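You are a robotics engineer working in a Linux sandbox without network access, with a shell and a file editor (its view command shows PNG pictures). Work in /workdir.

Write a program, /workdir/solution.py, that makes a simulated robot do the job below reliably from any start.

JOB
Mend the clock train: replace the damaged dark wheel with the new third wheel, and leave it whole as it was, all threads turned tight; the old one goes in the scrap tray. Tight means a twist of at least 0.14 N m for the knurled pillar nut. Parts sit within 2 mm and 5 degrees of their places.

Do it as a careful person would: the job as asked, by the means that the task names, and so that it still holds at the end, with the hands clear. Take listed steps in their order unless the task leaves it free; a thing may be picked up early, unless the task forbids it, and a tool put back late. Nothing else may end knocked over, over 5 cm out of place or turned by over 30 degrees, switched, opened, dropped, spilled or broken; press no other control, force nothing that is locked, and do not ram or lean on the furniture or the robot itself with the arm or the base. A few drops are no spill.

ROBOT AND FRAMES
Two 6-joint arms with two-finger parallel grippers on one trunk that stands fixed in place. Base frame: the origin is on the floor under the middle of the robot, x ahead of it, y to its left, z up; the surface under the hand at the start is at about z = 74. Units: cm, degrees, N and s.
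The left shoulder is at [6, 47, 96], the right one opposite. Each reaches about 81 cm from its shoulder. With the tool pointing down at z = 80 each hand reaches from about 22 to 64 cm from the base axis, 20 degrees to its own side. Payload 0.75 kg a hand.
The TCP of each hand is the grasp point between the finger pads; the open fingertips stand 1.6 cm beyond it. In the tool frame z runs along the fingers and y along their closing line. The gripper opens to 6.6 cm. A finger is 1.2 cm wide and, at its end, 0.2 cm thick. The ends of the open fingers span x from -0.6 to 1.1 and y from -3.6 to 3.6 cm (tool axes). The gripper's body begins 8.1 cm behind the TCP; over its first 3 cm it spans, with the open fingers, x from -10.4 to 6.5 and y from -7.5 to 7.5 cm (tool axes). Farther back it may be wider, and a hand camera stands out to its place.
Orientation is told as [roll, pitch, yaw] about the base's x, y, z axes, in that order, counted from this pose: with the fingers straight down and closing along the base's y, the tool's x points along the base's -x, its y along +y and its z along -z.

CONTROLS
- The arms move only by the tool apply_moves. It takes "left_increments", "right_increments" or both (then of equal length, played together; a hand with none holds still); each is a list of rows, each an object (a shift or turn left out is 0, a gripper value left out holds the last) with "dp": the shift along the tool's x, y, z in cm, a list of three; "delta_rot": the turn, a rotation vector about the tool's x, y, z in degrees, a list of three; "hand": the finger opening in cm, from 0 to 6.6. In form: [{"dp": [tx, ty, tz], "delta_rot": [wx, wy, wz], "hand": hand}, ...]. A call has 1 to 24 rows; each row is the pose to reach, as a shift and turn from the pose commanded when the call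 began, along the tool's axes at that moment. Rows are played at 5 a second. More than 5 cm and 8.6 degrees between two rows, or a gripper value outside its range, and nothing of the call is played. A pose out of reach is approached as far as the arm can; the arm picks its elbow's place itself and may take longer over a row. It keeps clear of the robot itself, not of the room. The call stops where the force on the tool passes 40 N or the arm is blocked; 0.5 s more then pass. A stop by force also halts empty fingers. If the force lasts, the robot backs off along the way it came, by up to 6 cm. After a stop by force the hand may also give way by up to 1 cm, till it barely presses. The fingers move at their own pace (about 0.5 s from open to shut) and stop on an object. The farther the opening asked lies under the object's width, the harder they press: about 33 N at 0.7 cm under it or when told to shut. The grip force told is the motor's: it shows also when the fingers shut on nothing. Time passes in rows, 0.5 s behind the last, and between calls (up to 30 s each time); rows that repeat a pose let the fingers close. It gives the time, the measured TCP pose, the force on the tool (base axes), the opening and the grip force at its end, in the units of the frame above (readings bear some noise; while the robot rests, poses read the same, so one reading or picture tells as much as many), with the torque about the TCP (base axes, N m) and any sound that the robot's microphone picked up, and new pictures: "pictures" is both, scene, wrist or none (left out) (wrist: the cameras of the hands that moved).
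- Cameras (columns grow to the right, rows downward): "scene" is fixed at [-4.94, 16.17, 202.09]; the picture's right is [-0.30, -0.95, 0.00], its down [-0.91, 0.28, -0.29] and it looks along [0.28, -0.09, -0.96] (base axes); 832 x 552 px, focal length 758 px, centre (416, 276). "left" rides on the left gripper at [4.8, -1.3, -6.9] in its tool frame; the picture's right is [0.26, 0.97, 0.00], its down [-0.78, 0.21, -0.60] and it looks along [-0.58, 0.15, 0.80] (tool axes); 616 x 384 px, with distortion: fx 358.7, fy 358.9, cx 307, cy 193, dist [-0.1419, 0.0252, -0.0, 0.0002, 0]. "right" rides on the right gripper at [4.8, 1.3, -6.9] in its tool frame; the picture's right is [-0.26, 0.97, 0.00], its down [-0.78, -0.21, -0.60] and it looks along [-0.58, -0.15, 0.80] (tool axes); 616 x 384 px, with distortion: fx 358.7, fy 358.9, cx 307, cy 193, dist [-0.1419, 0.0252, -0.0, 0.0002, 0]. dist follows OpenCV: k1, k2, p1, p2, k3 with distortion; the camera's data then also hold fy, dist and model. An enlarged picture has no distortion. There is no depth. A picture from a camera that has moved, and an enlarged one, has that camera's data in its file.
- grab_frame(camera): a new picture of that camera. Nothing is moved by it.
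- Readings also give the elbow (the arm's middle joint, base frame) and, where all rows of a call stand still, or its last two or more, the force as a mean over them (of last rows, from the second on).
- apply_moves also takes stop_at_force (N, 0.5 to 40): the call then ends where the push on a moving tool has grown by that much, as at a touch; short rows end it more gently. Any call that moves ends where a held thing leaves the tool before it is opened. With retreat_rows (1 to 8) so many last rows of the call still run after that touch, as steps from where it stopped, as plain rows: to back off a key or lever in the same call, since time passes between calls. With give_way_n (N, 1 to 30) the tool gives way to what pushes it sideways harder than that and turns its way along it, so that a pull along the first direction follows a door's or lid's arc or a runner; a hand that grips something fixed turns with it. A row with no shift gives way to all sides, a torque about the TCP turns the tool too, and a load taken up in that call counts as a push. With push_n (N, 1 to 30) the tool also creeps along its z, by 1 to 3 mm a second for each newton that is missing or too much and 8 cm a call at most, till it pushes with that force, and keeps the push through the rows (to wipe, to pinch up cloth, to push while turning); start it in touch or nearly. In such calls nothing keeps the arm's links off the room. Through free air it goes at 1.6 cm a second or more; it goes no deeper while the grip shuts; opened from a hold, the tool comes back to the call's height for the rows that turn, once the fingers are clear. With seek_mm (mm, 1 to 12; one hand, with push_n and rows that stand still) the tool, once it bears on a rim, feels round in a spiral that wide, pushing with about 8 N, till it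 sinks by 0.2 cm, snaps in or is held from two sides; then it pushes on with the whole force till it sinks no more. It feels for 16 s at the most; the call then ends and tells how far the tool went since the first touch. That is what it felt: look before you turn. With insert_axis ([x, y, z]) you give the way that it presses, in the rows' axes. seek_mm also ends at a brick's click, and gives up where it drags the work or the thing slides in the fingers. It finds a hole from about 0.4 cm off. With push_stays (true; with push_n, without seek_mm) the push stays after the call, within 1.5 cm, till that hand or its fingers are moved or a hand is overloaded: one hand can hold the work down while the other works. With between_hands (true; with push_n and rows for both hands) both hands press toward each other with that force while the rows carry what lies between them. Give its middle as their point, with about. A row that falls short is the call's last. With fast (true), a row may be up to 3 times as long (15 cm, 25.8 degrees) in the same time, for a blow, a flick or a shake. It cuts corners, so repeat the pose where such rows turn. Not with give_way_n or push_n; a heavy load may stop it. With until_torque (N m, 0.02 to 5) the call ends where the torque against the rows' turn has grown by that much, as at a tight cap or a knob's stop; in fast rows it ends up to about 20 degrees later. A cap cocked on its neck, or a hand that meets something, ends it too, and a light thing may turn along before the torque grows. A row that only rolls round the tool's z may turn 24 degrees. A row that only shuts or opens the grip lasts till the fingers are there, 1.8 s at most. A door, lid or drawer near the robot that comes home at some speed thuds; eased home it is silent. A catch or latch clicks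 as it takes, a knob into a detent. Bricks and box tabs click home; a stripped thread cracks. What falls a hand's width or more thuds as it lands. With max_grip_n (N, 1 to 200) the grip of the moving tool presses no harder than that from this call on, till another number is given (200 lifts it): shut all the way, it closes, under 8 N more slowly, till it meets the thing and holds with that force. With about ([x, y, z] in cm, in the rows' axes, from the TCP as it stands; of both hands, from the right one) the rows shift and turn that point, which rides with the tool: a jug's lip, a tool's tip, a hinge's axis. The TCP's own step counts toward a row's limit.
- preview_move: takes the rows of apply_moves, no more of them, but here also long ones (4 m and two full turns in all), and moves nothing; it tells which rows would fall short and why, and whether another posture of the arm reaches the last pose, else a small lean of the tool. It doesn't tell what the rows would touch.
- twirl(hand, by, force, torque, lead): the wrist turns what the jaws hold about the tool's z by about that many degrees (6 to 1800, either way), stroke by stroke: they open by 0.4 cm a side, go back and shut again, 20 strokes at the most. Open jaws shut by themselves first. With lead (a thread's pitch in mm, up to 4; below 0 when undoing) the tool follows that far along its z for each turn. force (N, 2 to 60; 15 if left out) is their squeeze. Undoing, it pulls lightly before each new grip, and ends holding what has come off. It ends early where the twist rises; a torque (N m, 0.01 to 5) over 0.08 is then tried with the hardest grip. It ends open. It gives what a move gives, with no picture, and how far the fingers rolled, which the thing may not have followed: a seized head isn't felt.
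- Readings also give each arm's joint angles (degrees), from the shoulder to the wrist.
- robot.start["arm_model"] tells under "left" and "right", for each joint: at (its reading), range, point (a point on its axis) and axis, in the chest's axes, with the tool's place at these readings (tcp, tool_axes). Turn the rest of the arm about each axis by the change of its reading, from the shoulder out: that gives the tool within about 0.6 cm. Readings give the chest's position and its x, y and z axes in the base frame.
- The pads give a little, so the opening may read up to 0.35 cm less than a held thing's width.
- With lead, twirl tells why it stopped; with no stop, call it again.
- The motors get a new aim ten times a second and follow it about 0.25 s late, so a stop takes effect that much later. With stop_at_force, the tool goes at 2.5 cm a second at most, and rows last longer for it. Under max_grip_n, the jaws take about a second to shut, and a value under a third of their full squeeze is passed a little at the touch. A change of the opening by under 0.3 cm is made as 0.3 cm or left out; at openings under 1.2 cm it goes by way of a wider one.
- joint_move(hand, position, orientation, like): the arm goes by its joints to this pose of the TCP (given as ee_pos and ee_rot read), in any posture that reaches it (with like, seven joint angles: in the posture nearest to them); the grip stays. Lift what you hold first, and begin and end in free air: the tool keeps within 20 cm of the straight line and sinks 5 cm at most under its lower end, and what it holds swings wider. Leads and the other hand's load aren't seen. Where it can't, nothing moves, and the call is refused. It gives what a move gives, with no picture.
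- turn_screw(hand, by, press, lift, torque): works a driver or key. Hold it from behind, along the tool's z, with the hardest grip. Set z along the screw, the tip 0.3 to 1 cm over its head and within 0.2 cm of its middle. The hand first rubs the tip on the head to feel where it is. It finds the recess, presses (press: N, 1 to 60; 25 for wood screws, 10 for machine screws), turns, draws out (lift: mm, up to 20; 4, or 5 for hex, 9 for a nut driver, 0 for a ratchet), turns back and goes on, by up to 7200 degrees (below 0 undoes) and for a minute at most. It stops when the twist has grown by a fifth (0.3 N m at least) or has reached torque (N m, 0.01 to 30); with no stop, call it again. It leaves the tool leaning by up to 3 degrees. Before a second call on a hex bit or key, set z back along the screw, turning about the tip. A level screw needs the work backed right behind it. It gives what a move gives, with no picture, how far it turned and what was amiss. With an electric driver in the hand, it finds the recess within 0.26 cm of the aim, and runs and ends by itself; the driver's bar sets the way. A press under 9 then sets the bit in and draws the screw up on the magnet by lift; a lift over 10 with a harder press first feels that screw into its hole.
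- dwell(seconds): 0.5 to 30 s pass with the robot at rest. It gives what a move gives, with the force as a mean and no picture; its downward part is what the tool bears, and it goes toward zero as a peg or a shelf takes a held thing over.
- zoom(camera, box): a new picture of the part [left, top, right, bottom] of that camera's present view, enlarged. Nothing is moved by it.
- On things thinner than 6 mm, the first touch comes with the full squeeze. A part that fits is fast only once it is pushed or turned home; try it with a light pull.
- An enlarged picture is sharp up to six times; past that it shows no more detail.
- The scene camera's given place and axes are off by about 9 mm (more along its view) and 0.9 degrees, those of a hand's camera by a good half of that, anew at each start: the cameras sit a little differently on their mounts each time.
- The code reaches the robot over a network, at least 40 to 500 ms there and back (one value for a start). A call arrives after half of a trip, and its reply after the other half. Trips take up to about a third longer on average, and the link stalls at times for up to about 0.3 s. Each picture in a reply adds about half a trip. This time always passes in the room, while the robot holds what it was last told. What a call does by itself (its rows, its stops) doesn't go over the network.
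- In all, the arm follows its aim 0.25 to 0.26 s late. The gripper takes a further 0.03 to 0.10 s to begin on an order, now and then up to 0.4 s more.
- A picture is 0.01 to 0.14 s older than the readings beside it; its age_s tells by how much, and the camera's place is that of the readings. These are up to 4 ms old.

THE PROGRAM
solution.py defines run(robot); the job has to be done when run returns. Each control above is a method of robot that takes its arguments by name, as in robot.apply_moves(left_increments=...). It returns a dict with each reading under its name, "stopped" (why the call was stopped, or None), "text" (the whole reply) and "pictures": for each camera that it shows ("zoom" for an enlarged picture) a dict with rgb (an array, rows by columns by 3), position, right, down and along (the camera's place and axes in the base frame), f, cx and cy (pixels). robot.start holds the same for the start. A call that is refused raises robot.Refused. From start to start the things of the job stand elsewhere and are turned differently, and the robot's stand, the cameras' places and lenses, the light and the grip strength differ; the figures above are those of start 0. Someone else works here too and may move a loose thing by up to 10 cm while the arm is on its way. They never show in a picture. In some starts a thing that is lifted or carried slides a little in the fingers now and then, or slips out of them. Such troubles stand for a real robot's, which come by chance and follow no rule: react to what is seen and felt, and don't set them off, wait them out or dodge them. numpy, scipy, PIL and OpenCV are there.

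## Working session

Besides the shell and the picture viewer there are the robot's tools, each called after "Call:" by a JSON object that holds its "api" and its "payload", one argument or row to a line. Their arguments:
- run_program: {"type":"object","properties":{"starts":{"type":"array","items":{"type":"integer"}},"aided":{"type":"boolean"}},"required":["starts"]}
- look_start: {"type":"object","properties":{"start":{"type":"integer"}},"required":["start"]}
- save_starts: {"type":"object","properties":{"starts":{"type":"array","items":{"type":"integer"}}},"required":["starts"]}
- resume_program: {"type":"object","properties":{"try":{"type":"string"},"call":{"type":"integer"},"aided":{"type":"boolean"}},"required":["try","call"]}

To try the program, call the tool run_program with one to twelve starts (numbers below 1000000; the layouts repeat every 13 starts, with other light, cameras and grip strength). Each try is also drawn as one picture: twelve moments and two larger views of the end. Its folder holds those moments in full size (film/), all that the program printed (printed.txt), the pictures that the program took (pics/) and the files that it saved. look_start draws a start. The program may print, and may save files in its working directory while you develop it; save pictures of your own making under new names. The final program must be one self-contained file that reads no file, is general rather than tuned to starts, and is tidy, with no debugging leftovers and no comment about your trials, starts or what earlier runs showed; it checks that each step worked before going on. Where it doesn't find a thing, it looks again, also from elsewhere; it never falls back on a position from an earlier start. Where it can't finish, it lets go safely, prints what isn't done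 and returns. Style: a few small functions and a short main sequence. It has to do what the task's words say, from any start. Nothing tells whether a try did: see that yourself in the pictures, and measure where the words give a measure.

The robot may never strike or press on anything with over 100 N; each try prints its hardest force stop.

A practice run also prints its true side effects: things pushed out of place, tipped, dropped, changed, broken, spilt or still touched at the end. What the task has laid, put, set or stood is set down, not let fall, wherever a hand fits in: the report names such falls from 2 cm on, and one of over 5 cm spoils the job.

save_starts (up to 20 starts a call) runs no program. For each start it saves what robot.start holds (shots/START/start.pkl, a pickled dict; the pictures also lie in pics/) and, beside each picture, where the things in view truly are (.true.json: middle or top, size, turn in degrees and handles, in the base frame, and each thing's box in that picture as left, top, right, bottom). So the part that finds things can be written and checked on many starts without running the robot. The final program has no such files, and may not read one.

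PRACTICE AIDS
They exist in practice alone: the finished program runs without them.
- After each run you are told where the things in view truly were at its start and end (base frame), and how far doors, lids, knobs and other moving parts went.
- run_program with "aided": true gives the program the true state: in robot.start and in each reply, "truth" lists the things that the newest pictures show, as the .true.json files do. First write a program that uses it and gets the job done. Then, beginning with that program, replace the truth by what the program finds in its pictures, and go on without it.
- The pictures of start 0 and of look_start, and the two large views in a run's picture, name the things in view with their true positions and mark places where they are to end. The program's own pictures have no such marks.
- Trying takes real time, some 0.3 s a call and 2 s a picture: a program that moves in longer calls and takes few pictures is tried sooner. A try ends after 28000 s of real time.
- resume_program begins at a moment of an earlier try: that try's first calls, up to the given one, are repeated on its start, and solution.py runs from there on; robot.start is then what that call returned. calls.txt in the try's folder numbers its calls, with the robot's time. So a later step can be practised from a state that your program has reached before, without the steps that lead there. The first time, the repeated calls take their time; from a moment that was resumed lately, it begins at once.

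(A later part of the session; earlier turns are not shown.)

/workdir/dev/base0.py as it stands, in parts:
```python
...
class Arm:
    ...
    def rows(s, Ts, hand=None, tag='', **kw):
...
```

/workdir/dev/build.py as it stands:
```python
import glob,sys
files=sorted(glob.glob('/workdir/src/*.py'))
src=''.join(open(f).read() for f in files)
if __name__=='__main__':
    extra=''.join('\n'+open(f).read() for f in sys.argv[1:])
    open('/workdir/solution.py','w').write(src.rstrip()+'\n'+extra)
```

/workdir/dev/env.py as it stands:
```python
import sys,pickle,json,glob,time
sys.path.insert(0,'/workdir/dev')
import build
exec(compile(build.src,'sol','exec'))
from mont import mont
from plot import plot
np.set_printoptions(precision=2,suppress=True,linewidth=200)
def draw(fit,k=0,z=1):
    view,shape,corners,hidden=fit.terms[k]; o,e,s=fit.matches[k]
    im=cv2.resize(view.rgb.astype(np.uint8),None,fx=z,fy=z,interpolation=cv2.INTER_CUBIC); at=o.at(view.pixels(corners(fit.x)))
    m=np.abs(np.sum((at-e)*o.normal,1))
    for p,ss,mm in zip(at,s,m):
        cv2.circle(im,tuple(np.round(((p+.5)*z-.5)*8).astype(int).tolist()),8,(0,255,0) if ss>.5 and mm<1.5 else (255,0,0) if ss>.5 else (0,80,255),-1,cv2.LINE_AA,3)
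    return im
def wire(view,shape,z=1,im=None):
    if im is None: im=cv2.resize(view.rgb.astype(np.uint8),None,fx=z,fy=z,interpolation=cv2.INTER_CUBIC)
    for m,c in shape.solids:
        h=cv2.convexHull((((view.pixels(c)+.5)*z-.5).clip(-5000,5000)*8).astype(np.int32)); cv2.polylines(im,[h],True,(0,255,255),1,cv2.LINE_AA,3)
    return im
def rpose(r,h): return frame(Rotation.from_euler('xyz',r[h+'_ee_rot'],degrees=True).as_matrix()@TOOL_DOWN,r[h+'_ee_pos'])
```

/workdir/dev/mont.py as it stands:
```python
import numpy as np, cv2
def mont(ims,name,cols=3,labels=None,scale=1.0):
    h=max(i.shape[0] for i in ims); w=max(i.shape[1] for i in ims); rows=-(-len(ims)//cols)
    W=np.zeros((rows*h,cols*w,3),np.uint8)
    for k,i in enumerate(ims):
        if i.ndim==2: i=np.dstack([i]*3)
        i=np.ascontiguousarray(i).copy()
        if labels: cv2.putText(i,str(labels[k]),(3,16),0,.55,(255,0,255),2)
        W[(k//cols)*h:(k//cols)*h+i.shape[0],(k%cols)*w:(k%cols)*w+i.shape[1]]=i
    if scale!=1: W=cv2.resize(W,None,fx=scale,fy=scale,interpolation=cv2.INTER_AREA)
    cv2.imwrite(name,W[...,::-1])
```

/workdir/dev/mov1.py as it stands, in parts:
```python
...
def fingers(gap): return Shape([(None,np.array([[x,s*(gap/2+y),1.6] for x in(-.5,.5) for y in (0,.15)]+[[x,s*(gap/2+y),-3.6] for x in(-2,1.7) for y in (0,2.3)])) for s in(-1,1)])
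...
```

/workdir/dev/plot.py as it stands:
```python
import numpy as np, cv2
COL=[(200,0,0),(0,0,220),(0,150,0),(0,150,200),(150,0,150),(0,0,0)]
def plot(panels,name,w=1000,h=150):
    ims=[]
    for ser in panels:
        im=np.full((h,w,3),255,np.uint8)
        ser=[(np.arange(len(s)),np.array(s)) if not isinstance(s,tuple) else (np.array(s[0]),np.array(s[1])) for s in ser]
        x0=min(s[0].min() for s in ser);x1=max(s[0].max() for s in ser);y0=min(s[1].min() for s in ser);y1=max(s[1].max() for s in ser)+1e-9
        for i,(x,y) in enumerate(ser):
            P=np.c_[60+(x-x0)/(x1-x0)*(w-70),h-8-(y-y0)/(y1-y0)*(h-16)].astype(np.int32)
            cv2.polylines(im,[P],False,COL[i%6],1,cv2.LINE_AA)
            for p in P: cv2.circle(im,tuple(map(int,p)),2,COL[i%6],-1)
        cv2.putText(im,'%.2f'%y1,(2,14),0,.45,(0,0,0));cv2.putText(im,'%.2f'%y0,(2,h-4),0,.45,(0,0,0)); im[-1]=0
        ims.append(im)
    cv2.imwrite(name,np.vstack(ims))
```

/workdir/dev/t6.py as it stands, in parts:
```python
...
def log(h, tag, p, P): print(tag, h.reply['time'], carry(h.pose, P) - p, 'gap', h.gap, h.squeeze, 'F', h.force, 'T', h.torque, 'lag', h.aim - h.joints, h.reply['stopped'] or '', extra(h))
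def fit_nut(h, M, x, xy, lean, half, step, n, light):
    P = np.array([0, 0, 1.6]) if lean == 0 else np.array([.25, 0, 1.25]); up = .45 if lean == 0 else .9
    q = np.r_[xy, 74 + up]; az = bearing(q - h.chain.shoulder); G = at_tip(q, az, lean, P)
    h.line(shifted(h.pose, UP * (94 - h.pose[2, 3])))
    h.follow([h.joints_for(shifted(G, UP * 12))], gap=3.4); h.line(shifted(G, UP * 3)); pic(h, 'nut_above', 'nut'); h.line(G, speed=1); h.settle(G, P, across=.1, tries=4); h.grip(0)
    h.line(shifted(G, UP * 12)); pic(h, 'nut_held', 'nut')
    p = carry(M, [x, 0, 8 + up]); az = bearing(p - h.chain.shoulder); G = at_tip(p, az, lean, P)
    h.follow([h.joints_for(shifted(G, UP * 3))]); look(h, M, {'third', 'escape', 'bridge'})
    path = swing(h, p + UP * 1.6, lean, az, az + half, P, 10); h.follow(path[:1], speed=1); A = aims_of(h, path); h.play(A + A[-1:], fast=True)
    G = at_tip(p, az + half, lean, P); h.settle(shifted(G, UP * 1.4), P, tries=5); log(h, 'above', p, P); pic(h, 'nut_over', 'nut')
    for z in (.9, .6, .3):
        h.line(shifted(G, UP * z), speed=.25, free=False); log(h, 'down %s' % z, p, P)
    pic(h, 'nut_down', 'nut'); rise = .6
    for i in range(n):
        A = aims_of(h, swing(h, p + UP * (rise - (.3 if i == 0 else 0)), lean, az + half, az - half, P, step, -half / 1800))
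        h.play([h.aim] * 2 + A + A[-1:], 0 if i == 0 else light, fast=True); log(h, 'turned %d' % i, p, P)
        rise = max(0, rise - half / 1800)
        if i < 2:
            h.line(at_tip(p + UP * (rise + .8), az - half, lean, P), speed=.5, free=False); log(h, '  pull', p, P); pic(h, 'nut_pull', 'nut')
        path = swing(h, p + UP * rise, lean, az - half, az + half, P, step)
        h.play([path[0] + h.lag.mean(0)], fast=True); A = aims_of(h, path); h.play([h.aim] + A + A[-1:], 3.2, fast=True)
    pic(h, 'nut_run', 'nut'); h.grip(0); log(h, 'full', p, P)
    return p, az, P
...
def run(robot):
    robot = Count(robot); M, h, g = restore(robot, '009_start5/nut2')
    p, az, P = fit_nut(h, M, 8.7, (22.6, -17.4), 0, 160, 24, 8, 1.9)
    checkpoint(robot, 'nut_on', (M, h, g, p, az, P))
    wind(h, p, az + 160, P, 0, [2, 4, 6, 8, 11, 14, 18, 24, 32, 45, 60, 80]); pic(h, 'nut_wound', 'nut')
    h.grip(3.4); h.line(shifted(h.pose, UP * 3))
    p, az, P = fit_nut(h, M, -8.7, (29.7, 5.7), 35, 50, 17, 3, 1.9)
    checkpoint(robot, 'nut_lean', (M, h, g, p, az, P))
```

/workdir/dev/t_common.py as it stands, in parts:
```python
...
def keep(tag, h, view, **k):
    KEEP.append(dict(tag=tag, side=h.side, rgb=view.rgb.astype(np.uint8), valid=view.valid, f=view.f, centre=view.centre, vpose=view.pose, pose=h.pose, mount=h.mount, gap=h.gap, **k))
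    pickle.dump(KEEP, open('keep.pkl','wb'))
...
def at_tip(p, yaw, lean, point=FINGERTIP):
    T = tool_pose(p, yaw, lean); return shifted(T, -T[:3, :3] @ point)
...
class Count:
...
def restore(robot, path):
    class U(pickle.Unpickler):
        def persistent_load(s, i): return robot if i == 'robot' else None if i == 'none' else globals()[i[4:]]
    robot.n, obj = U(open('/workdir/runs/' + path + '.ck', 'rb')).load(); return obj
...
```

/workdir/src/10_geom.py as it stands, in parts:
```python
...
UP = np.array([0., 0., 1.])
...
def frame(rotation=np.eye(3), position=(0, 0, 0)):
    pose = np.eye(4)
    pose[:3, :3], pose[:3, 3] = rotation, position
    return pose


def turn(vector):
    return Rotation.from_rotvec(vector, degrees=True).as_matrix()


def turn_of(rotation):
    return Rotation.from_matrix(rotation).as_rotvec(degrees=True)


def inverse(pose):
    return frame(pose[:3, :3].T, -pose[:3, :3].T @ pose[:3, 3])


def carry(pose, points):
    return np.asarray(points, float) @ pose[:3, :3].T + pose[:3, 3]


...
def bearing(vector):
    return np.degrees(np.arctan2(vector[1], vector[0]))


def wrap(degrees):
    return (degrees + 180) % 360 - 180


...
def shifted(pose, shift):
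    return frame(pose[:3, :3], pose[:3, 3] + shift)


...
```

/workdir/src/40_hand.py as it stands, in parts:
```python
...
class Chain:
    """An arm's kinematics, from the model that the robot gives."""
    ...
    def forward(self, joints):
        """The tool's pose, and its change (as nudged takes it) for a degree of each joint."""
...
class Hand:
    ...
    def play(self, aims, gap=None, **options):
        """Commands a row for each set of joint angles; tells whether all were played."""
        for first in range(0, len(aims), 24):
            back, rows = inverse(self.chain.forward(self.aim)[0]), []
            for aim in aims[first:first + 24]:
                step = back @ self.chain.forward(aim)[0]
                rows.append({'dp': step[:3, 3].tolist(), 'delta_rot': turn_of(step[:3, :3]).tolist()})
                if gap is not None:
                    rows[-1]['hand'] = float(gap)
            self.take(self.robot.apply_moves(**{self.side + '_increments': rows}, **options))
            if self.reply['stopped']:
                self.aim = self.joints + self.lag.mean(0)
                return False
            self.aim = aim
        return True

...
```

View /workdir/runs/011_start5/film.png

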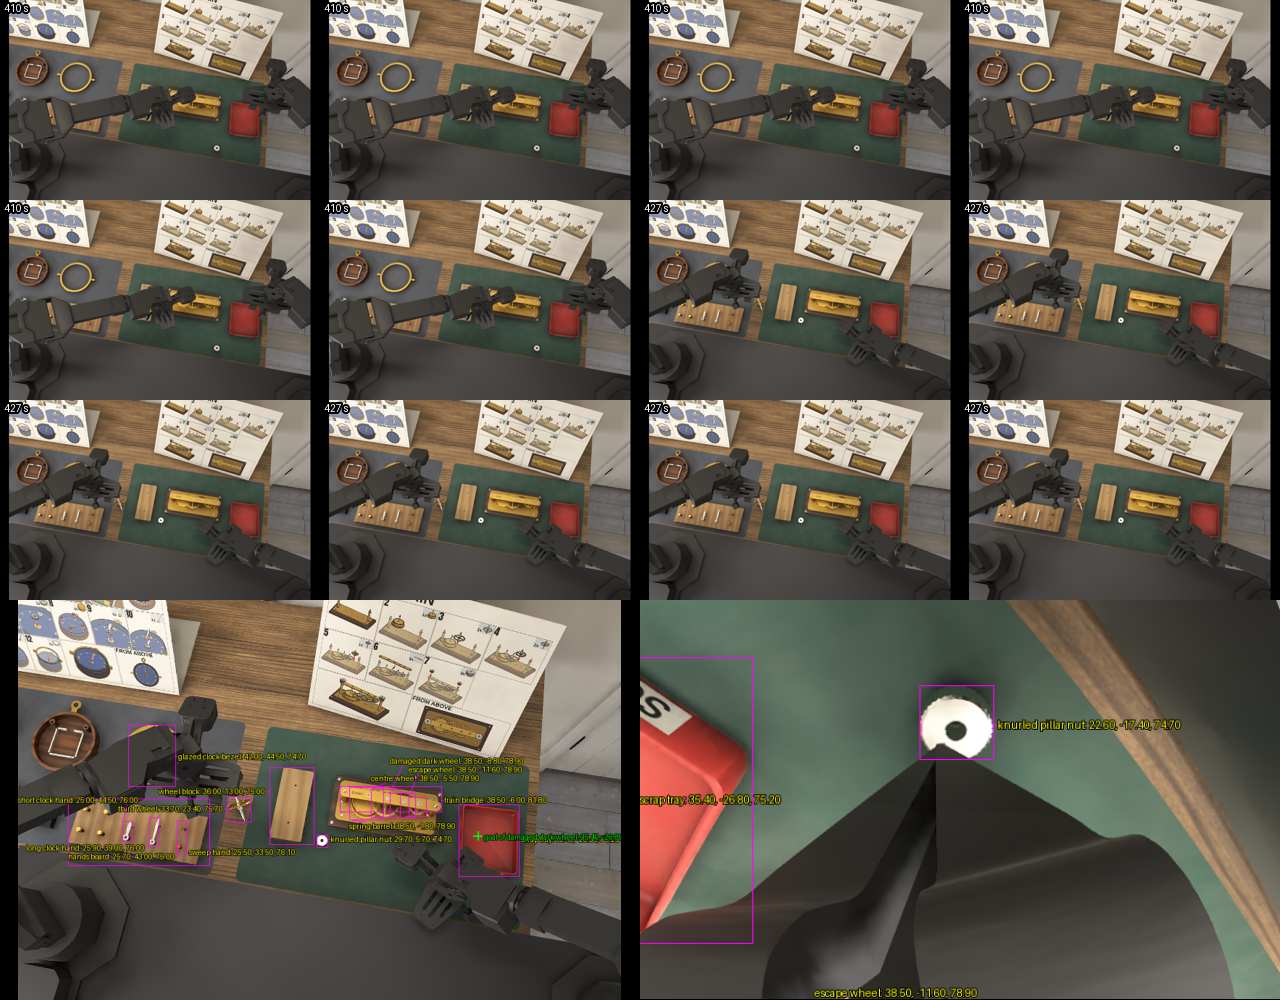

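```bash
cd /workdir && cat > dev/t7.py <<'EOF'
def prev(h, G):
    A = h.chain.forward(h.aim)[0]; rows = []
    for T in (shifted(G, UP * 12), G):
        s = inverse(A) @ T; rows.append({'dp': s[:3, 3].tolist(), 'delta_rot': turn_of(s[:3, :3]).tolist()})
    r = h.robot.preview_move(**{h.side + '_increments': rows}); return r
def run(robot):
    robot = Count(robot); M, h, g = restore(robot, '009_start5/nut2')
    first = True
    for y in (-17.4, -5):
      for x in (20, 22, 24, 26):
        for dyaw, lean in ((0, 0), (0, 35), (0, -35), (120, 0)):
            q = np.array([x, y, 74.3]); az = bearing(q - h.chain.shoulder)
            r = prev(h, at_tip(q, az + dyaw, lean))
            if first: print(list(r)); first = False
            print(x, y, dyaw, lean, r['text'][:170].replace('\n', ' | '))
EOF
python3 dev/build.py dev/t_common.py dev/t7.py
```

```text
(no output)
```

Call:
{"api": "resume_program", "payload": {
  "try": "009_start5",
  "call": 195
}}

```text
start 5: the program ran to its end; ended at 421 s after 32 calls; force stops 0; side effects: none; picture: runs/012_start5/film.png
truly, at the start (base frame, cm): spring barrel middle [38.5, -1.8, 78.9], turned -90.0 degrees; centre wheel middle [38.5, -5.5, 78.9], turned -90.0 degrees; third wheel middle [33.7, 23.4, 75.7], turned 78.0 degrees; escape wheel middle [38.5, -11.6, 78.9], turned -90.0 degrees; train bridge middle [38.5, -6.0, 81.8], turned -90.0 degrees; knurled pillar nut middle [38.5, 2.7, 82.7], turned -90.0 degrees; knurled pillar nut middle [38.5, -14.7, 82.7], turned -90.0 degrees; damaged dark wheel middle [38.5, -8.8, 78.9], turned -90.0 degrees; scrap top [35.5, -26.5, 74.4], turned -90.0 degrees; wheel block middle [36.0, 13.0, 75.0], turned -90.0 degrees; scrap tray middle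 [35.5, -26.5, 75.2], turned -90.0 degrees; sweep hand middle [25.5, 33.5, 76.1], turned -90.0 degrees; long clock hand middle [25.9, 39.0, 76.0], turned -90.0 degrees; leaflet middle [65.5, -8.2, 87.3], turned -99.0 degrees; hands board middle [25.7, 43.0, 75.0], turned -90.0 degrees; short clock hand middle [25.0, 44.5, 76.0], turned -90.0 degrees
truly, at the end (base frame, cm): spring barrel middle [38.5, -1.8, 78.9], turned -90.0 degrees; centre wheel middle [38.5, -5.5, 78.9], turned -90.0 degrees; third wheel middle [33.7, 23.4, 75.7], turned 78.0 degrees; escape wheel middle [38.5, -11.6, 78.9], turned -90.0 degrees; train bridge middle [38.5, -6.0, 81.8], turned -90.0 degrees; knurled pillar nut middle [29.7, 5.7, 74.7], turned -64.0 degrees; knurled pillar nut middle [22.6, -17.4, 74.7], turned -78.0 degrees; damaged dark wheel middle [38.5, -8.8, 78.9], turned -90.0 degrees; scrap top [35.4, -26.8, 74.4], turned -88.0 degrees; scrap tray middle [35.4, -26.8, 75.2], turned -88.0 degrees; sweep hand middle [25.5, 33.5, 76.1], turned -90.0 degrees; wheel block middle [36.0, 13.0, 75.0], turned -90.0 degrees; long clock hand middle [25.9, 39.0, 76.0], turned -90.0 degrees; hands board middle [25.7, 43.0, 75.0], turned -90.0 degrees; short clock hand middle [25.0, 44.5, 76.0], turned -90.0 degrees; glazed clock bezel middle [42.0, 44.5, 74.7], turned -90.0 degrees
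y row is in reach
26 -17.4 120 0 every row is in reach
20 -5 0 0 right hand would fall short: row 2 (row 2: the arm would meet the robot's body; short by 8.6 cm and 0.0 degrees; no clear posture reaches the last pose from here)
20 -5 0 35 right hand would fall short: row 2 (row 2: the arm would meet the robot's body; short by 9.2 cm and 0.0 degrees; no clear posture reaches the last pose from here)
20 -5 0 -35 right hand would fall short: row 2 (row 2: the arm would meet the robot's body; short by 7.8 cm and 0.0 degrees; no clear posture reaches the last pose from here)
20 -5 120 0 right hand would fall short: row 1, 2 (row 1: joint 6 at its end (1 is at the shoulder); short by 8.9 cm and 56.0 degrees; no clear posture reaches the last pose from her
22 -5 0 0 right hand would fall short: row 2 (row 2: the arm would meet the robot's body; short by 4.5 cm and 0.0 degrees; no clear posture reaches the last pose from here; it does
22 -5 0 35 right hand would fall short: row 2 (row 2: the arm would meet the robot's body; short by 7.1 cm and 0.0 degrees; no clear posture reaches the last pose from here; it does
22 -5 0 -35 right hand would fall short: row 2 (row 2: the arm would meet the robot's body; short by 3.2 cm and 0.0 degrees; no clear posture reaches the last pose from here; it does
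22 -5 120 0 right hand would fall short: row 1, 2 (row 1: joint 6 at its end (1 is at the shoulder); short by 8.5 cm and 58.0 degrees; another posture of the arm reaches the last pos
24 -5 0 0 right hand would fall short: row 2 (row 2: the arm would meet the robot's body; short by 0.5 cm and 0.0 degrees; no clear posture reaches the last pose from here; it does
24 -5 0 35 right hand would fall short: row 2 (row 2: the arm would meet the robot's body; short by 5.1 cm and 0.0 degrees; no clear posture reaches the last pose from here; it does
24 -5 0 -35 every row is in reach
24 -5 120 0 right hand would fall short: row 1, 2 (row 1: joint 6 at its end (1 is at the shoulder); short by 8.2 cm and 58.0 degrees; another posture of the arm reaches the last pos
26 -5 0 0 every row is in reach
26 -5 0 35 right hand would fall short: row 2 (row 2: the arm would meet the robot's body; short by 3.0 cm and 0.0 degrees; no clear posture reaches the last pose from here; it does
26 -5 0 -35 every row is in reach
26 -5 120 0 right hand would fall short: row 1, 2 (row 1: joint 6 at its end (1 is at the shoulder); short by 7.9 cm and 59.0 degrees; another posture of the arm reaches the last pos
```

```bash
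cd /workdir; head -14 runs/012_start5/printed.txt | cut -c1-200
```

```text
['stopped', 'text', 'right hand would fall short', 'pictures']
20 -17.4 0 0 right hand would fall short: row 2 (row 2: the arm would meet the robot's body; short by 8.6 cm and 0.0 degrees; no clear posture reaches the last pose from here)
20 -17.4 0 35 right hand would fall short: row 2 (row 2: the arm would meet the robot's body; short by 9.3 cm and 0.0 degrees; no clear posture reaches the last pose from here)
20 -17.4 0 -35 right hand would fall short: row 2 (row 2: the arm would meet the robot's body; short by 7.3 cm and 0.0 degrees; no clear posture reaches the last pose from here; it does
20 -17.4 120 0 right hand would fall short: row 1, 2 (row 1: joint 6 at its end (1 is at the shoulder); short by 6.3 cm and 57.0 degrees; no clear posture reaches the last pose from her
22 -17.4 0 0 right hand would fall short: row 2 (row 2: the arm would meet the robot's body; short by 4.5 cm and 0.0 degrees; no clear posture reaches the last pose from here; it does
22 -17.4 0 35 right hand would fall short: row 2 (row 2: the arm would meet the robot's body; short by 7.3 cm and 0.0 degrees; no clear posture reaches the last pose from here)
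22 -17.4 0 -35 right hand would fall short: row 2 (row 2: the arm would meet the robot's body; short by 1.5 cm and 0.0 degrees; no clear posture reaches the last pose from here; it does
22 -17.4 120 0 every row is in reach
24 -17.4 0 0 right hand would fall short: row 2 (row 2: the arm would meet the robot's body; short by 0.5 cm and 0.0 degrees; no clear posture reaches the last pose from here; it does
24 -17.4 0 35 right hand would fall short: row 2 (row 2: the arm would meet the robot's body; short by 5.9 cm and 0.0 degrees; no clear posture reaches the last pose from here; it does
24 -17.4 0 -35 every row is in reach
24 -17.4 120 0 every row is in reach
26 -17.4 0 0 every row is in reach
```

```bash
cd /workdir && python3 - <<'EOF'
s=open('dev/t6.py').read()
s=s.replace("def fit_nut(h, M, x, xy, lean, half, step, n, light):","def fit_nut(h, M, x, xy, lean, half, step, n, light, dyaw=0):")
s=s.replace("G = at_tip(q, az, lean, P)","G = at_tip(q, az + dyaw, lean, P)")
s=s.replace("8.7, (22.6, -17.4), 0, 160, 24, 8, 1.9)","8.7, (29.7, 5.7), 0, 160, 24, 8, 1.9)").replace("-8.7, (29.7, 5.7), 35, 50, 17, 3, 1.9)","-8.7, (22.6, -17.4), 35, 50, 17, 3, 1.9, -85)")
s=s.replace("def run(robot):","""def probe(h):
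    import re
    A = h.chain.forward(h.aim)[0]; out = []
    for z in (75, 80, 86, 92):
        for yaw, lean in ((0, 0), (45, 0), (90, 0), (150, 0), (0, 35), (45, 35), (90, 35), (0, -35), (90, -35), (45, 60)):
            rows = []
            for x in (36, 8):
                s = inverse(A) @ at_tip(np.array([x, -12, z]), yaw, lean); rows.append({'dp': s[:3, 3].tolist(), 'delta_rot': turn_of(s[:3, :3]).tolist()})
            out.append((z, yaw, lean, h.robot.preview_move(**{h.side + '_increments': rows})['text']))
    pickle.dump(out, open('probe.pkl', 'wb'))
def run(robot):""").replace("nut2')\n","nut2'); probe(h)\n")
open('dev/t6.py','w').write(s)
EOF
python3 dev/build.py dev/t_common.py dev/t6.py
```

```text
(no output)
```

Call:
{"api": "resume_program", "payload": {
  "try": "009_start5",
  "call": 195,
  "aided": true
}}

```text
start 5: the program crashed; ended at 575 s after 120 calls; force stops 0; side effects: none; picture: runs/013_start5/film.png
truly, at the start (base frame, cm): spring barrel middle [38.5, -1.8, 78.9], turned -90.0 degrees; centre wheel middle [38.5, -5.5, 78.9], turned -90.0 degrees; third wheel middle [33.7, 23.4, 75.7], turned 78.0 degrees; escape wheel middle [38.5, -11.6, 78.9], turned -90.0 degrees; train bridge middle [38.5, -6.0, 81.8], turned -90.0 degrees; knurled pillar nut middle [38.5, 2.7, 82.7], turned -90.0 degrees; knurled pillar nut middle [38.5, -14.7, 82.7], turned -90.0 degrees; damaged dark wheel middle [38.5, -8.8, 78.9], turned -90.0 degrees; scrap top [35.5, -26.5, 74.4], turned -90.0 degrees; wheel block middle [36.0, 13.0, 75.0], turned -90.0 degrees; scrap tray middle [35.5, -26.5, 75.2], turned -90.0 degrees; sweep hand middle [25.5, 33.5, 76.1], turned -90.0 degrees; long clock hand middle [25.9,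 39.0, 76.0], turned -90.0 degrees; leaflet middle [65.5, -8.2, 87.3], turned -99.0 degrees; hands board middle [25.7, 43.0, 75.0], turned -90.0 degrees; short clock hand middle [25.0, 44.5, 76.0], turned -90.0 degrees
truly, at the end (base frame, cm): spring barrel middle [38.5, -1.8, 78.9], turned -90.0 degrees; centre wheel middle [38.5, -5.5, 78.9], turned -90.0 degrees; third wheel middle [33.7, 23.4, 75.7], turned 78.0 degrees; escape wheel middle [38.5, -11.6, 78.9], turned -90.0 degrees; train bridge middle [38.5, -6.0, 81.8], turned -90.0 degrees; knurled pillar nut middle [54.3, -12.6, 75.2], turned 39.0 degrees; damaged dark wheel middle [38.5, -8.8, 78.9], turned -90.0 degrees; scrap top [35.4, -26.8, 74.4], turned -88.0 degrees; scrap tray middle [35.4, -26.8, 75.2], turned -88.0 degrees; sweep hand middle [25.5, 33.5, 76.1], turned -90.0 degrees; long clock hand middle [25.9, 39.0, 76.0], turned -90.0 degrees; wheel block middle [36.0, 13.0, 75.0], turned -90.0 degrees; hands board middle [25.7, 43.0, 75.0], turned -90.0 degrees; short clock hand middle [25.0, 44.5, 76.0], turned -90.0 degrees; glazed clock bezel middle [42.0, 44.5, 74.7], turned -90.0 degrees; hour stud middle [23.5, 49.8, 76.1], turned -90.0 degrees
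  0.2   0.5   0.04  0.16]  
wind 14 545.9 [0.38 0.08 0.47] gap 0.0 17.7 F [ 2.4  0.5 12.7] T [-0.06  0.1   0.02] lag [ 0.43 -0.1   0.22  0.44 -0.07  0.14]  
wind 18 547.0 [0.37 0.06 0.47] gap 0.0 17.5 F [ 2.7 -0.7 11.4] T [-0.05  0.06  0.01] lag [ 0.42 -0.04  0.1   0.5  -0.02  0.3 ]  
wind 24 548.2 [0.37 0.04 0.48] gap 0.0 17.4 F [ 1.5 -1.1  7.3] T [ 0.05 -0.1   0.06] lag [ 0.44 -0.03  0.11  0.51  0.06  0.42]  
wind 32 549.4 [0.37 0.01 0.47] gap 0.0 17.0 F [ 3.  -0.6 13.2] T [-0.07  0.07  0.06] lag [ 0.47  0.02 -0.01  0.49  0.17  0.27]  
wind 45 550.6 [ 0.36 -0.03  0.46] gap 0.0 17.1 F [ 1.3 -1.5 12.8] T [-0.03  0.06  0.04] lag [ 0.5   0.06 -0.08  0.48  0.19  0.13]  
wind 60 551.8 [ 0.34 -0.07  0.46] gap 0.0 17.2 F [ 1.3 -2.3 12.4] T [-0.02  0.04  0.07] lag [ 0.51  0.05 -0.07  0.49  0.05  0.24]  
wind 80 552.9 [ 0.28 -0.11  0.48] gap 0.0 17.8 F [-1.  -3.4 11.5] T [0.04 0.01 0.04] lag [ 0.49  0.06 -0.05  0.51 -0.19  0.02]  
   truth [('knurle', [54.3, -12.6, 75.2], 39.0, 140), ('knurle', [22.6, -17.4, 74.7], -78.0, 0)]
   truth [('knurle', [54.3, -12.6, 75.2], 39.0, 140), ('knurle', [22.6, -17.4, 74.7], -78.0, 0)]
Traceback (most recent call last):
  File "solution.py", line 746, in run
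    p, az, P = fit_nut(h, M, -8.7, (22.6, -17.4), 35, 50, 17, 3, 1.9, -85)
               ~~~~~~~^^^^^^^^^^^^^^^^^^^^^^^^^^^^^^^^^^^^^^^^^^^^^^^^^^^^
  File "solution.py", line 709, in fit_nut
    h.line(shifted(G, UP * 12)); pic(h, 'nut_held', 'nut')
    ~~~~~~^^^^^^^^^^^^^^^^^^^^^
  File "solution.py", line 548, in line
    return self.follow(path[1:], **options)
           ~~~~~~~~~~~^^^^^^^^^^^^^^^^^^^^^
  File "solution.py", line 534, in follow
    done = self.play(aims + aims[-1:], **options)
  File "solution.py", line 500, in play
    self.take(self.robot.apply_moves(**{self.side + '_increments': rows}, **options))
              ~~~~~~~~~~~~~~~~~~~~~~^^^^^^^^^^^^^^^^^^^^^^^^^^^^^^^^^^^^^^^^^^^^^^^^
  File "solution.py", line 674, in g
    s.n += 1; r = f(**kw); s.last = r; return r
                  ~^^^^^^
Refused: row 1 steps farther than a row can; nothing moved
```

```bash
cd /workdir; head -46 runs/013_start5/printed.txt | cut -c1-200; python3 -c "
import pickle,re
for z,yaw,lean,t in pickle.load(open('runs/013_start5/probe.pkl','rb')):
    m=re.search(r'row (\d): (.*?); short by ([\d.]+) cm',t); print((z,yaw,lean,m and (m[1],m[2][-6:],8+float(m[3]))),end=' ')
"
```

```text
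   truth [('knurle', [29.7, 5.7, 74.7], -64.0, 0), ('knurle', [22.6, -17.4, 74.7], -78.0, 0)]
   truth [('knurle', [29.7, 5.6, 86.4], -63.0, 1), ('knurle', [22.6, -17.4, 74.7], -78.0, 0)]
look True x [ 0.04 -0.03  0.1   0.07  0.12 -0.1 ] sup 0.77 n 301 sd [0.05 0.03 0.04 0.15 0.22 0.07]
above 451.4 [-0.06  0.02  1.32] gap 2.09 22.1 F [-1.  -0.4 -0.9] T [ 0.01 -0.04 -0.02] lag [-0.05 -1.19 -0.58  0.14 -0.22 -0.1 ]  
   truth [('knurle', [38.5, -14.6, 84.2], 77.0, 0), ('knurle', [22.6, -17.4, 74.7], -78.0, 0)]
down 0.9 453.2 [0.08 0.06 1.  ] gap 2.09 21.4 F [ 1.5 -0.2  1.3] T [-0.04  0.05  0.01] lag [ 0.22 -0.42 -0.03 -0.02 -0.1   0.26]  
down 0.6 454.6 [0.06 0.05 0.78] gap 2.09 22.6 F [-0.2 -0.8  5.6] T [-0.11  0.09  0.01] lag [ 0.21 -0.36  0.05  0.03 -0.33  0.27]  
down 0.3 456.1 [0.13 0.09 0.66] gap 2.07 21.7 F [-0.4 -1.5  5.6] T [-0.06  0.1   0.02] lag [ 0.24 -0.2   0.15  0.03 -0.4   0.21]  
   truth [('knurle', [38.6, -14.6, 83.5], 81.0, 8), ('knurle', [22.6, -17.4, 74.7], -78.0, 0)]
turned 0 460.6 [0.04 0.01 0.64] gap 2.04 21.8 F [-2.  -1.7  5.1] T [-0.12  0.14  0.03] lag [ 0.   -0.83 -0.27  0.11 -0.77  0.14]  
  pull 462.0 [0.19 0.19 1.47] gap 2.04 22.2 F [ 0.4  2.6 -2.3] T [-0.08  0.02 -0.03] lag [ 0.17 -1.83 -0.79  0.15  0.22 -0.14]  
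   truth [('knurle', [38.8, -14.4, 84.4], 124.0, 3), ('knurle', [22.6, -17.4, 74.7], -78.0, 0)]
turned 1 471.9 [0.24 0.22 0.97] gap 1.85 0.1 F [-0.9 -0.9  0.9] T [-0.01  0.02  0.03] lag [-0.01 -0.73 -0.2   0.11 -0.17  0.52]  
  pull 473.0 [0.08 0.04 1.15] gap 1.85 0.1 F [-0.4  0.1 -2.6] T [ 0.03 -0.02  0.01] lag [ 0.08 -2.2  -0.44  0.26 -0.28 -0.07]  
   truth [('knurle', [54.3, -12.6, 75.2], 39.0, 140), ('knurle', [22.6, -17.4, 74.7], -78.0, 0)]
turned 2 483.0 [0.28 0.19 0.82] gap 1.85 0.0 F [ 1.4 -0.1  1.5] T [0.01 0.06 0.  ] lag [ 0.01 -0.77 -0.25  0.23 -0.05  0.27]  
turned 3 492.6 [0.21 0.21 0.73] gap 1.85 0.1 F [-0.7 -0.4  1.1] T [-0.01  0.03  0.05] lag [ 0.01 -0.76 -0.28  0.01 -0.1   0.48]  
turned 4 502.0 [0.27 0.24 0.64] gap 1.85 0.1 F [-0.3 -0.4 -0.1] T [-0.01  0.01  0.05] lag [ 0.02 -0.78 -0.23  0.09 -0.    0.33]  
turned 5 511.6 [0.22 0.24 0.58] gap 1.85 0.1 F [-1.4 -1.1  0.9] T [-0.01 -0.01  0.05] lag [ 0.02 -0.72 -0.29 -0.04 -0.02  0.8 ]  
turned 6 521.1 [0.2  0.26 0.54] gap 1.85 0.0 F [0.1 0.6 0.3] T [-0.02  0.    0.05] lag [ 0.02 -0.69 -0.23 -0.15 -0.15  0.86]  
turned 7 530.8 [0.27 0.21 0.36] gap 1.85 0.0 F [ 0.1 -1.   0.3] T [ 0.03 -0.01  0.03] lag [ 0.04 -0.77 -0.34  0.09  0.1   0.44]  
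   truth [('knurle', [54.3, -12.6, 75.2], 39.0, 140), ('knurle', [22.6, -17.4, 74.7], -78.0, 0)]
full 538.1 [0.23 0.06 0.4 ] gap 0.5 22.1 F [-0.5 -1.1  4.1] T [-0.03 -0.01 -0.03] lag [ 0.15 -0.85 -0.3   0.05 -0.24  0.19]  
CHECKPOINT nut_on call 288
wind 2 539.5 [0.24 0.06 0.4 ] gap 0.48 21.8 F [ 2.8 -0.5  9.2] T [-0.15  0.06  0.01] lag [ 0.29 -0.14  0.14  0.34 -0.27  0.33]  
wind 4 540.6 [0.26 0.05 0.41] gap 0.45 21.5 F [ 0.  -2.4 10.2] T [-0.05  0.01  0.02] lag [ 0.18 -0.11  0.11  0.56 -0.22  0.24]  
wind 6 541.8 [0.33 0.06 0.44] gap 0.36 22.5 F [ 1.2 -0.8 10.9] T [-0.12  0.09  0.02] lag [ 0.35 -0.14  0.21  0.58 -0.24  0.37]  
wind 8 543.5 [0.38 0.08 0.48] gap 0.0 17.1 F [-0.4 -0.7  1.4] T [-0.02 -0.06 -0.04] lag [-0.02 -1.16 -0.64  0.09 -0.04 -0.03] stopped in row 2 (right hand): the held thing left the tool; the commanded
wind 11 544.7 [0.37 0.09 0.47] gap 0.0 17.2 F [ 2.2 -0.8 10.8] T [-0.06  0.05  0.06] lag [ 0.4  -0.09  0.2   0.5   0.04  0.16]  
wind 14 545.9 [0.38 0.08 0.47] gap 0.0 17.7 F [ 2.4  0.5 12.7] T [-0.06  0.1   0.02] lag [ 0.43 -0.1   0.22  0.44 -0.07  0.14]  
wind 18 547.0 [0.37 0.06 0.47] gap 0.0 17.5 F [ 2.7 -0.7 11.4] T [-0.05  0.06  0.01] lag [ 0.42 -0.04  0.1   0.5  -0.02  0.3 ]  
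wind 24 548.2 [0.37 0.04 0.48] gap 0.0 17.4 F [ 1.5 -1.1  7.3] T [ 0.05 -0.1   0.06] lag [ 0.44 -0.03  0.11  0.51  0.06  0.42]  
wind 32 549.4 [0.37 0.01 0.47] gap 0.0 17.0 F [ 3.  -0.6 13.2] T [-0.07  0.07  0.06] lag [ 0.47  0.02 -0.01  0.49  0.17  0.27]  
wind 45 550.6 [ 0.36 -0.03  0.46] gap 0.0 17.1 F [ 1.3 -1.5 12.8] T [-0.03  0.06  0.04] lag [ 0.5   0.06 -0.08  0.48  0.19  0.13]  
wind 60 551.8 [ 0.34 -0.07  0.46] gap 0.0 17.2 F [ 1.3 -2.3 12.4] T [-0.02  0.04  0.07] lag [ 0.51  0.05 -0.07  0.49  0.05  0.24]  
wind 80 552.9 [ 0.28 -0.11  0.48] gap 0.0 17.8 F [-1.  -3.4 11.5] T [0.04 0.01 0.04] lag [ 0.49  0.06 -0.05  0.51 -0.19  0.02]  
   truth [('knurle', [54.3, -12.6, 75.2], 39.0, 140), ('knurle', [22.6, -17.4, 74.7], -78.0, 0)]
   truth [('knurle', [54.3, -12.6, 75.2], 39.0, 140), ('knurle', [22.6, -17.4, 74.7], -78.0, 0)]
Traceback (most recent call last):
  File "solution.py", line 746, in run
    p, az, P = fit_nut(h, M, -8.7, (22.6, -17.4), 35, 50, 17, 3, 1.9, -85)
               ~~~~~~~^^^^^^^^^^^^^^^^^^^^^^^^^^^^^^^^^^^^^^^^^^^^^^^^^^^^
(75, 0, 0, ('2', 's body', 23.0)) (75, 45, 0, ('2', 's body', 22.7)) (75, 90, 0, ('2', 's body', 22.3)) (75, 150, 0, ('2', 's body', 22.4)) (75, 0, 35, ('2', 's body', 28.6)) (75, 45, 35, ('1', 'osture', 10.8)) (75, 90, 35, ('2', 's body', 25.3)) (75, 0, -35, ('2', 's body', 17.4)) (75, 90, -35, ('2', 's body', 25.3)) (75, 45, 60, ('1', 'ulder)', 12.0)) (80, 0, 0, ('2', 's body', 19.1)) (80, 45, 0, ('2', 's body', 21.1)) (80, 90, 0, ('2', 's body', 21.2)) (80, 150, 0, ('2', 's body', 20.9)) (80, 0, 35, ('2', 's body', 23.3)) (80, 45, 35, ('2', 's body', 24.6)) (80, 90, 35, ('2', 's body', 22.0)) (80, 0, -35, ('2', 's body', 18.4)) (80, 90, -35, ('2', 's body', 22.0)) (80, 45, 60, ('2', 's body', 29.3)) (86, 0, 0, None) (86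, 45, 0, None) (86, 90, 0, None) (86, 150, 0, None) (86, 0, 35, None) (86, 45, 35, None) (86, 90, 35, None) (86, 0, -35, None) (86, 90, -35, None) (86, 45, 60, None) (92, 0, 0, None) (92, 45, 0, None) (92, 90, 0, None) (92, 150, 0, None) (92, 0, 35, None) (92, 45, 35, None) (92, 90, 35, None) (92, 0, -35, None) (92, 90, -35, None) (92, 45, 60, None) 
```

```bash
cd /workdir
grep -o "the held thing left the tool.*" runs/013_start5/printed.txt | head -1 | cut -c1-300; python3 - <<'EOF'
exec(open('dev/env.py').read())
K=pickle.load(open('runs/013_start5/keep.pkl','rb'))
print([(i,k['tag']) for i,k in enumerate(K)])
ims=[cv2.resize(K[i]['rgb'][40:280,220:480],None,fx=1.6,fy=1.6,interpolation=cv2.INTER_CUBIC) for i in (0,1,2,3,4,5)]
mont(ims,'/tmp/a.png',3,[K[i]['tag'] for i in range(6)])
EOF
```

```text
the held thing left the tool; the commanded pose is now the measured one ['stopped in row 2 (right hand): the held thing left the tool; the commanded pose is now the measured one']
[(0, 'nut_above'), (1, 'nut_held'), (2, 'look'), (3, 'nut_over'), (4, 'nut_down'), (5, 'nut_pull'), (6, 'nut_pull'), (7, 'nut_run'), (8, 'nut_wound'), (9, 'nut_above')]
```

View /tmp/a.png

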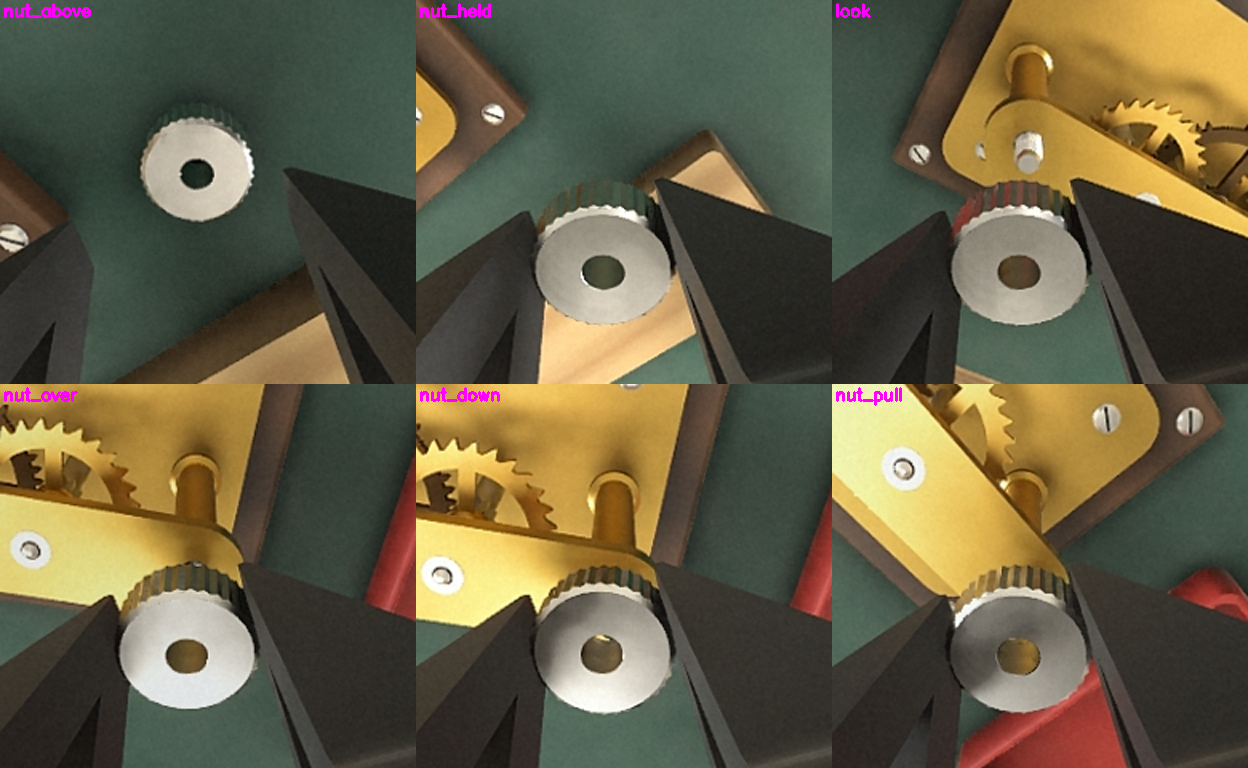

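```bash
cd /workdir && python3 - <<'EOF'
exec(open('dev/env.py').read())
for s in range(13):
    st=pickle.load(open(f'shots/{s}/start.pkl','rb')); T=json.load(open(f'shots/{s}/pics/000_scene.true.json'))['things']
    if s==0:
        c=Chain(st,'right'); print(c.limits.tolist(), c.at); print(Chain(st,'left').limits.tolist())
        print([t for t in T if t['name'] in('leaflet','scrap tray')])
    b=[t for t in T if t['name']=='train bridge'][0]; M=frame(turn(UP*b['yaw']),b['centre'][:2]+[74]); Mi=inverse(M)
    f=lambda n:[(carry(Mi,t['centre']).round(1).tolist(),round(wrap(t['yaw']-b['yaw'])),t['tilt']) for t in T if t['name']==n]
    p=st['pictures']['scene']
    print(s,np.round(p['position']),round(p['f']),'leaf',f('leaflet'),'tray',f('scrap tray'),'wheel',f('third wheel'),'blk',f('wheel block'))
EOF
```

```text
[[-175.0, 175.0], [-104.0, 70.0], [2.0, 178.0], [-175.0, 175.0], [-105.0, 126.0], [-175.0, 175.0]] [52.09 17.28 69.11 -0.07 94.85 51.69]
[[-175.0, 175.0], [-104.0, 70.0], [2.0, 178.0], [-175.0, 175.0], [-105.0, 126.0], [-175.0, 175.0]]
[{'name': 'scrap tray', 'centre': [35.5, -16.5, 75.2], 'size': [11.0, 13.0, 2.4], 'yaw': -90.0, 'tilt': 0, 'foot_top_z': [74.0, 76.4], 'box': [489, 184, 572, 267]}, {'name': 'leaflet', 'centre': [60.8, 6.8, 87.3], 'size': [42.0, 19.3, 26.5], 'yaw': -101.0, 'tilt': 0, 'foot_top_z': [74.0, 100.5], 'box': [211, 15, 484, 200]}]
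0 [ -5.  16. 202.] 758 leaf [([-2.8, 22.3, 13.3], -11, 0)] tray [([20.5, -3.0, 1.2], 0, 0)] wheel [([-13.0, -7.7, 1.7], 178, 60)] blk [([-19.0, -2.5, 1.0], 0, 0)]
1 [-10.   7. 198.] 758 leaf [([-3.6, 29.6, 13.3], 4, 0)] tray [([20.5, -3.0, 1.2], 0, 0)] wheel [([6.5, 7.8, 1.8], -103, 59)] blk [([-19.0, -2.5, 1.0], 0, 0)]
2 [ 17.  13. 175.] 736 leaf [([-5.3, 24.7, 13.3], -16, 0)] tray [([20.5, -3.1, 1.2], 0, 0)] wheel [([-19.7, -20.6, 1.7], -169, 60)] blk [([-17.7, -11.7, 1.0], 6, 0)]
3 [ 21.  -2. 170.] 651 leaf [([-0.8, 25.5, 13.3], 19, 0)] tray [([20.5, -3.1, 1.2], 0, 0)] wheel [([-11.0, -13.7, 1.7], 84, 60)] blk [([-19.0, -2.5, 1.0], 0, 0)]
4 [  2.  -6. 171.] 758 leaf [([-6.4, 28.4, 13.3], -8, 0)] tray [([17.3, 4.3, 1.2], -1, 0)] wheel [([-5.8, -10.1, 1.7], -170, 60)] blk [([-19.0, -2.5, 1.0], 0, 0)]
5 [  8.   1. 173.] 695 leaf [([2.2, 27.0, 13.3], -9, 0)] tray [([20.5, -3.0, 1.2], 0, 0)] wheel [([-29.4, -4.8, 1.7], 168, 60)] blk [([-19.0, -2.5, 1.0], 0, 0)]
6 [ 25. -76. 108.] 721 leaf [([-4.0, 28.9, 13.3], 4, 0)] tray [([20.5, -3.0, 1.2], 0, 0)] wheel [([-2.8, 9.0, 1.7], 56, 60)] blk [([-19.0, -2.5, 1.0], 0, 0)]
7 [ 46.  20. 172.] 758 leaf [([-9.7, 26.4, 13.3], -1, 0)] tray [([17.2, 1.9, 1.2], -178, 0)] wheel [([-4.3, -11.8, 1.7], 5, 60)] blk [([-19.0, -2.5, 1.0], 0, 0)]
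8 [-17. -35. 144.] 758 leaf [([3.6, 19.7, 13.3], 2, 0)] tray [([20.5, -3.0, 1.2], 0, 0)] wheel [([12.7, -8.3, 1.7], 71, 60)] blk [([-19.0, -2.5, 1.0], 0, 0)]
9 [ 24.   9. 174.] 758 leaf [] tray [([18.0, 1.9, 1.2], -92, 0)] wheel [([3.3, -10.0, 1.7], 38, 60)] blk [([-19.0, -2.5, 1.0], 0, 0)]
10 [ 35.  25. 165.] 748 leaf [] tray [([20.5, -3.1, 1.2], 0, 0)] wheel [([-7.9, -7.6, 1.8], -82, 59)] blk []
11 [ 14.  -6. 171.] 655 leaf [([-11.7, 23.5, 13.3], 5, 0)] tray [([20.5, -3.0, 1.2], 0, 0)] wheel [([-3.4, 5.4, 2.9], -94, 28)] blk [([-19.0, -2.5, 1.0], 0, 0)]
12 [ 11.   1. 170.] 714 leaf [([-1.2, 27.4, 13.3], -7, 0)] tray [([20.5, -3.0, 1.2], 0, 0)] wheel [([-13.0, 10.4, 1.7], 138, 60)] blk [([-19.0, -2.5, 1.0], 0, 0)]
```

```bash
cd /workdir && python3 - <<'EOF'
exec(open('dev/env.py').read())
P=pickle.load(open('runs/005_start5/pics.pkl','rb'))
print(type(P), [ (k, v['rgb'].shape if 'rgb' in v else list(v)[:3]) for k,v in P.items()] if isinstance(P,dict) else [(p[0] if isinstance(p,tuple) else list(p)) for p in P])
EOF
ls runs/005_start5/pics | head -40; cat runs/005_start5/pics/*zoom*.json | head -40 | tr -d '\n ' | cut -c1-900
```

```text
<class 'list'> [['position', 'right', 'down', 'along', 'f', 'cx', 'cy', 'fy', 'dist', 'model', 'age_s', 'rgb', 'tag', 'cam', 'rep'], ['position', 'right', 'down', 'along', 'f', 'cx', 'cy', 'fy', 'dist', 'model', 'age_s', 'rgb', 'tag', 'cam', 'rep'], ['position', 'right', 'down', 'along', 'f', 'cx', 'cy', 'fy', 'dist', 'model', 'age_s', 'rgb', 'tag', 'cam', 'rep'], ['position', 'right', 'down', 'along', 'f', 'cx', 'cy', 'fy', 'dist', 'model', 'age_s', 'rgb', 'tag', 'cam', 'rep'], ['position', 'right', 'down', 'along', 'f', 'cx', 'cy', 'fy', 'dist', 'model', 'age_s', 'rgb', 'tag', 'cam', 'rep'], ['position', 'right', 'down', 'along', 'f',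 'cx', 'cy', 'fy', 'dist', 'model', 'age_s', 'rgb', 'tag', 'cam', 'rep'], ['position', 'right', 'down', 'along', 'f', 'cx', 'cy', 'fy', 'dist', 'model', 'age_s', 'rgb', 'tag', 'cam', 'rep'], ['position', 'right', 'down', 'along', 'f', 'cx', 'cy', 'fy', 'dist', 'model', 'age_s', 'rgb', 'tag', 'cam', 'rep'], ['position', 'right', 'down', 'along', 'f', 'cx', 'cy', 'fy', 'dist', 'model', 'age_s', 'rgb', 'tag', 'cam', 'rep'], ['position', 'right', 'down', 'along', 'f', 'cx', 'cy', 'fy', 'dist', 'model', 'age_s', 'rgb', 'tag', 'cam', 'rep'], ['position', 'right', 'down', 'along', 'f', 'cx', 'cy', 'age_s', 'rgb', 'tag', 'cam', 'rep'], ['position', 'right', 'down', 'along', 'f', 'cx', 'cy', 'age_s', 'rgb', 'tag', 'cam', 'rep'], ['position', 'right', 'down', 'along', 'f', 'cx', 'cy', 'fy', 'dist', 'model', 'age_s', 'rgb', 'tag', 'cam', 'rep'], ['position', 'right', 'down', 'along', 'f', 'cx', 'cy', 'fy', 'dist', 'model', 'age_s', 'rgb', 'tag', 'cam', 'rep'], ['position', 'right', 'down', 'along', 'f', 'cx', 'cy', 'fy', 'dist', 'model', 'age_s', 'rgb', 'tag', 'cam', 'rep'], ['position', 'right', 'down', 'along', 'f', 'cx', 'cy', 'age_s', 'rgb', 'tag', 'cam', 'rep'], ['position', 'right', 'down', 'along', 'f', 'cx', 'cy', 'fy', 'dist', 'model', 'age_s', 'rgb', 'tag', 'cam', 'rep'], ['position', 'right', 'down', 'along', 'f', 'cx', 'cy', 'fy', 'dist', 'model', 'age_s', 'rgb', 'tag', 'cam', 'rep'], ['position', 'right', 'down', 'along', 'f', 'cx', 'cy', 'age_s', 'rgb', 'tag', 'cam', 'rep'], ['position', 'right', 'down', 'along', 'f', 'cx', 'cy', 'age_s', 'rgb', 'tag', 'cam', 'rep'], ['position', 'right', 'down', 'along', 'f', 'cx', 'cy', 'age_s', 'rgb', 'tag', 'cam', 'rep'], ['position', 'right', 'down', 'along', 'f', 'cx', 'cy', 'age_s', 'rgb', 'tag', 'cam', 'rep']]
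000_left.json
000_left.png
000_right.json
000_right.png
000_scene.json
000_scene.png
002_right.json
002_right.png
003_right.json
003_right.png
005_right.json
005_right.png
006_right.json
006_right.png
007_right.json
007_right.png
009_right.json
009_right.png
011_right.json
011_right.png
012_right.json
012_right.png
014_right.json
014_right.png
015_right.json
015_right.png
016_zoom.json
016_zoom.png
017_zoom.json
017_zoom.png
021_right.json
021_right.png
022_right.json
022_right.png
024_right.json
024_right.png
025_zoom.json
025_zoom.png
026_right.json
026_right.png
{"position":[21.62,-5.31,80.83],"right":[0.1941,0.9682,0.1574],"down":[0.2048,-0.1968,0.9588],"along":[0.9594,-0.1539,-0.2365],"f":668.1,"cx":429.2,"cy":396.2,"age_s":0.095}{"position":[21.62,-5.31,80.82],"right":[0.194,0.9683,0.1572],"down":[0.2048,-0.1967,0.9588],"along":[0.9594,-0.1539,-0.2365],"f":654.3,"cx":113.0,"cy":396.0,"age_s":0.123}{"position":[31.61,-11.06,102.13],"right":[0.2181,0.9717,0.0916],"down":[0.3813,-0.1712,0.9085],"along":[0.8984,-0.1633,-0.4077],"f":1349.3,"cx":374.2,"cy":396.1,"age_s":0.094}{"position":[31.71,-11.0,102.22],"right":[0.2151,0.9713,0.1017],"down":[0.3803,-0.1792,0.9073],"along":[0.8996,-0.1565,-0.4079],"f":1349.3,"cx":374.2,"cy":396.1,"age_s":0.112}{"position":[8.47,0.79,172.68],"right":[0.164,-0.9865,0.0],"down":[-0.9448,-0.157,-0.2874],"along":[0.2835,0.0471,-0.9578],"f":3197.1,"cx":6.6,"cy":211.6,"age_s":0.099}{"position":[8.47,0.79,172.68],"righ
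```

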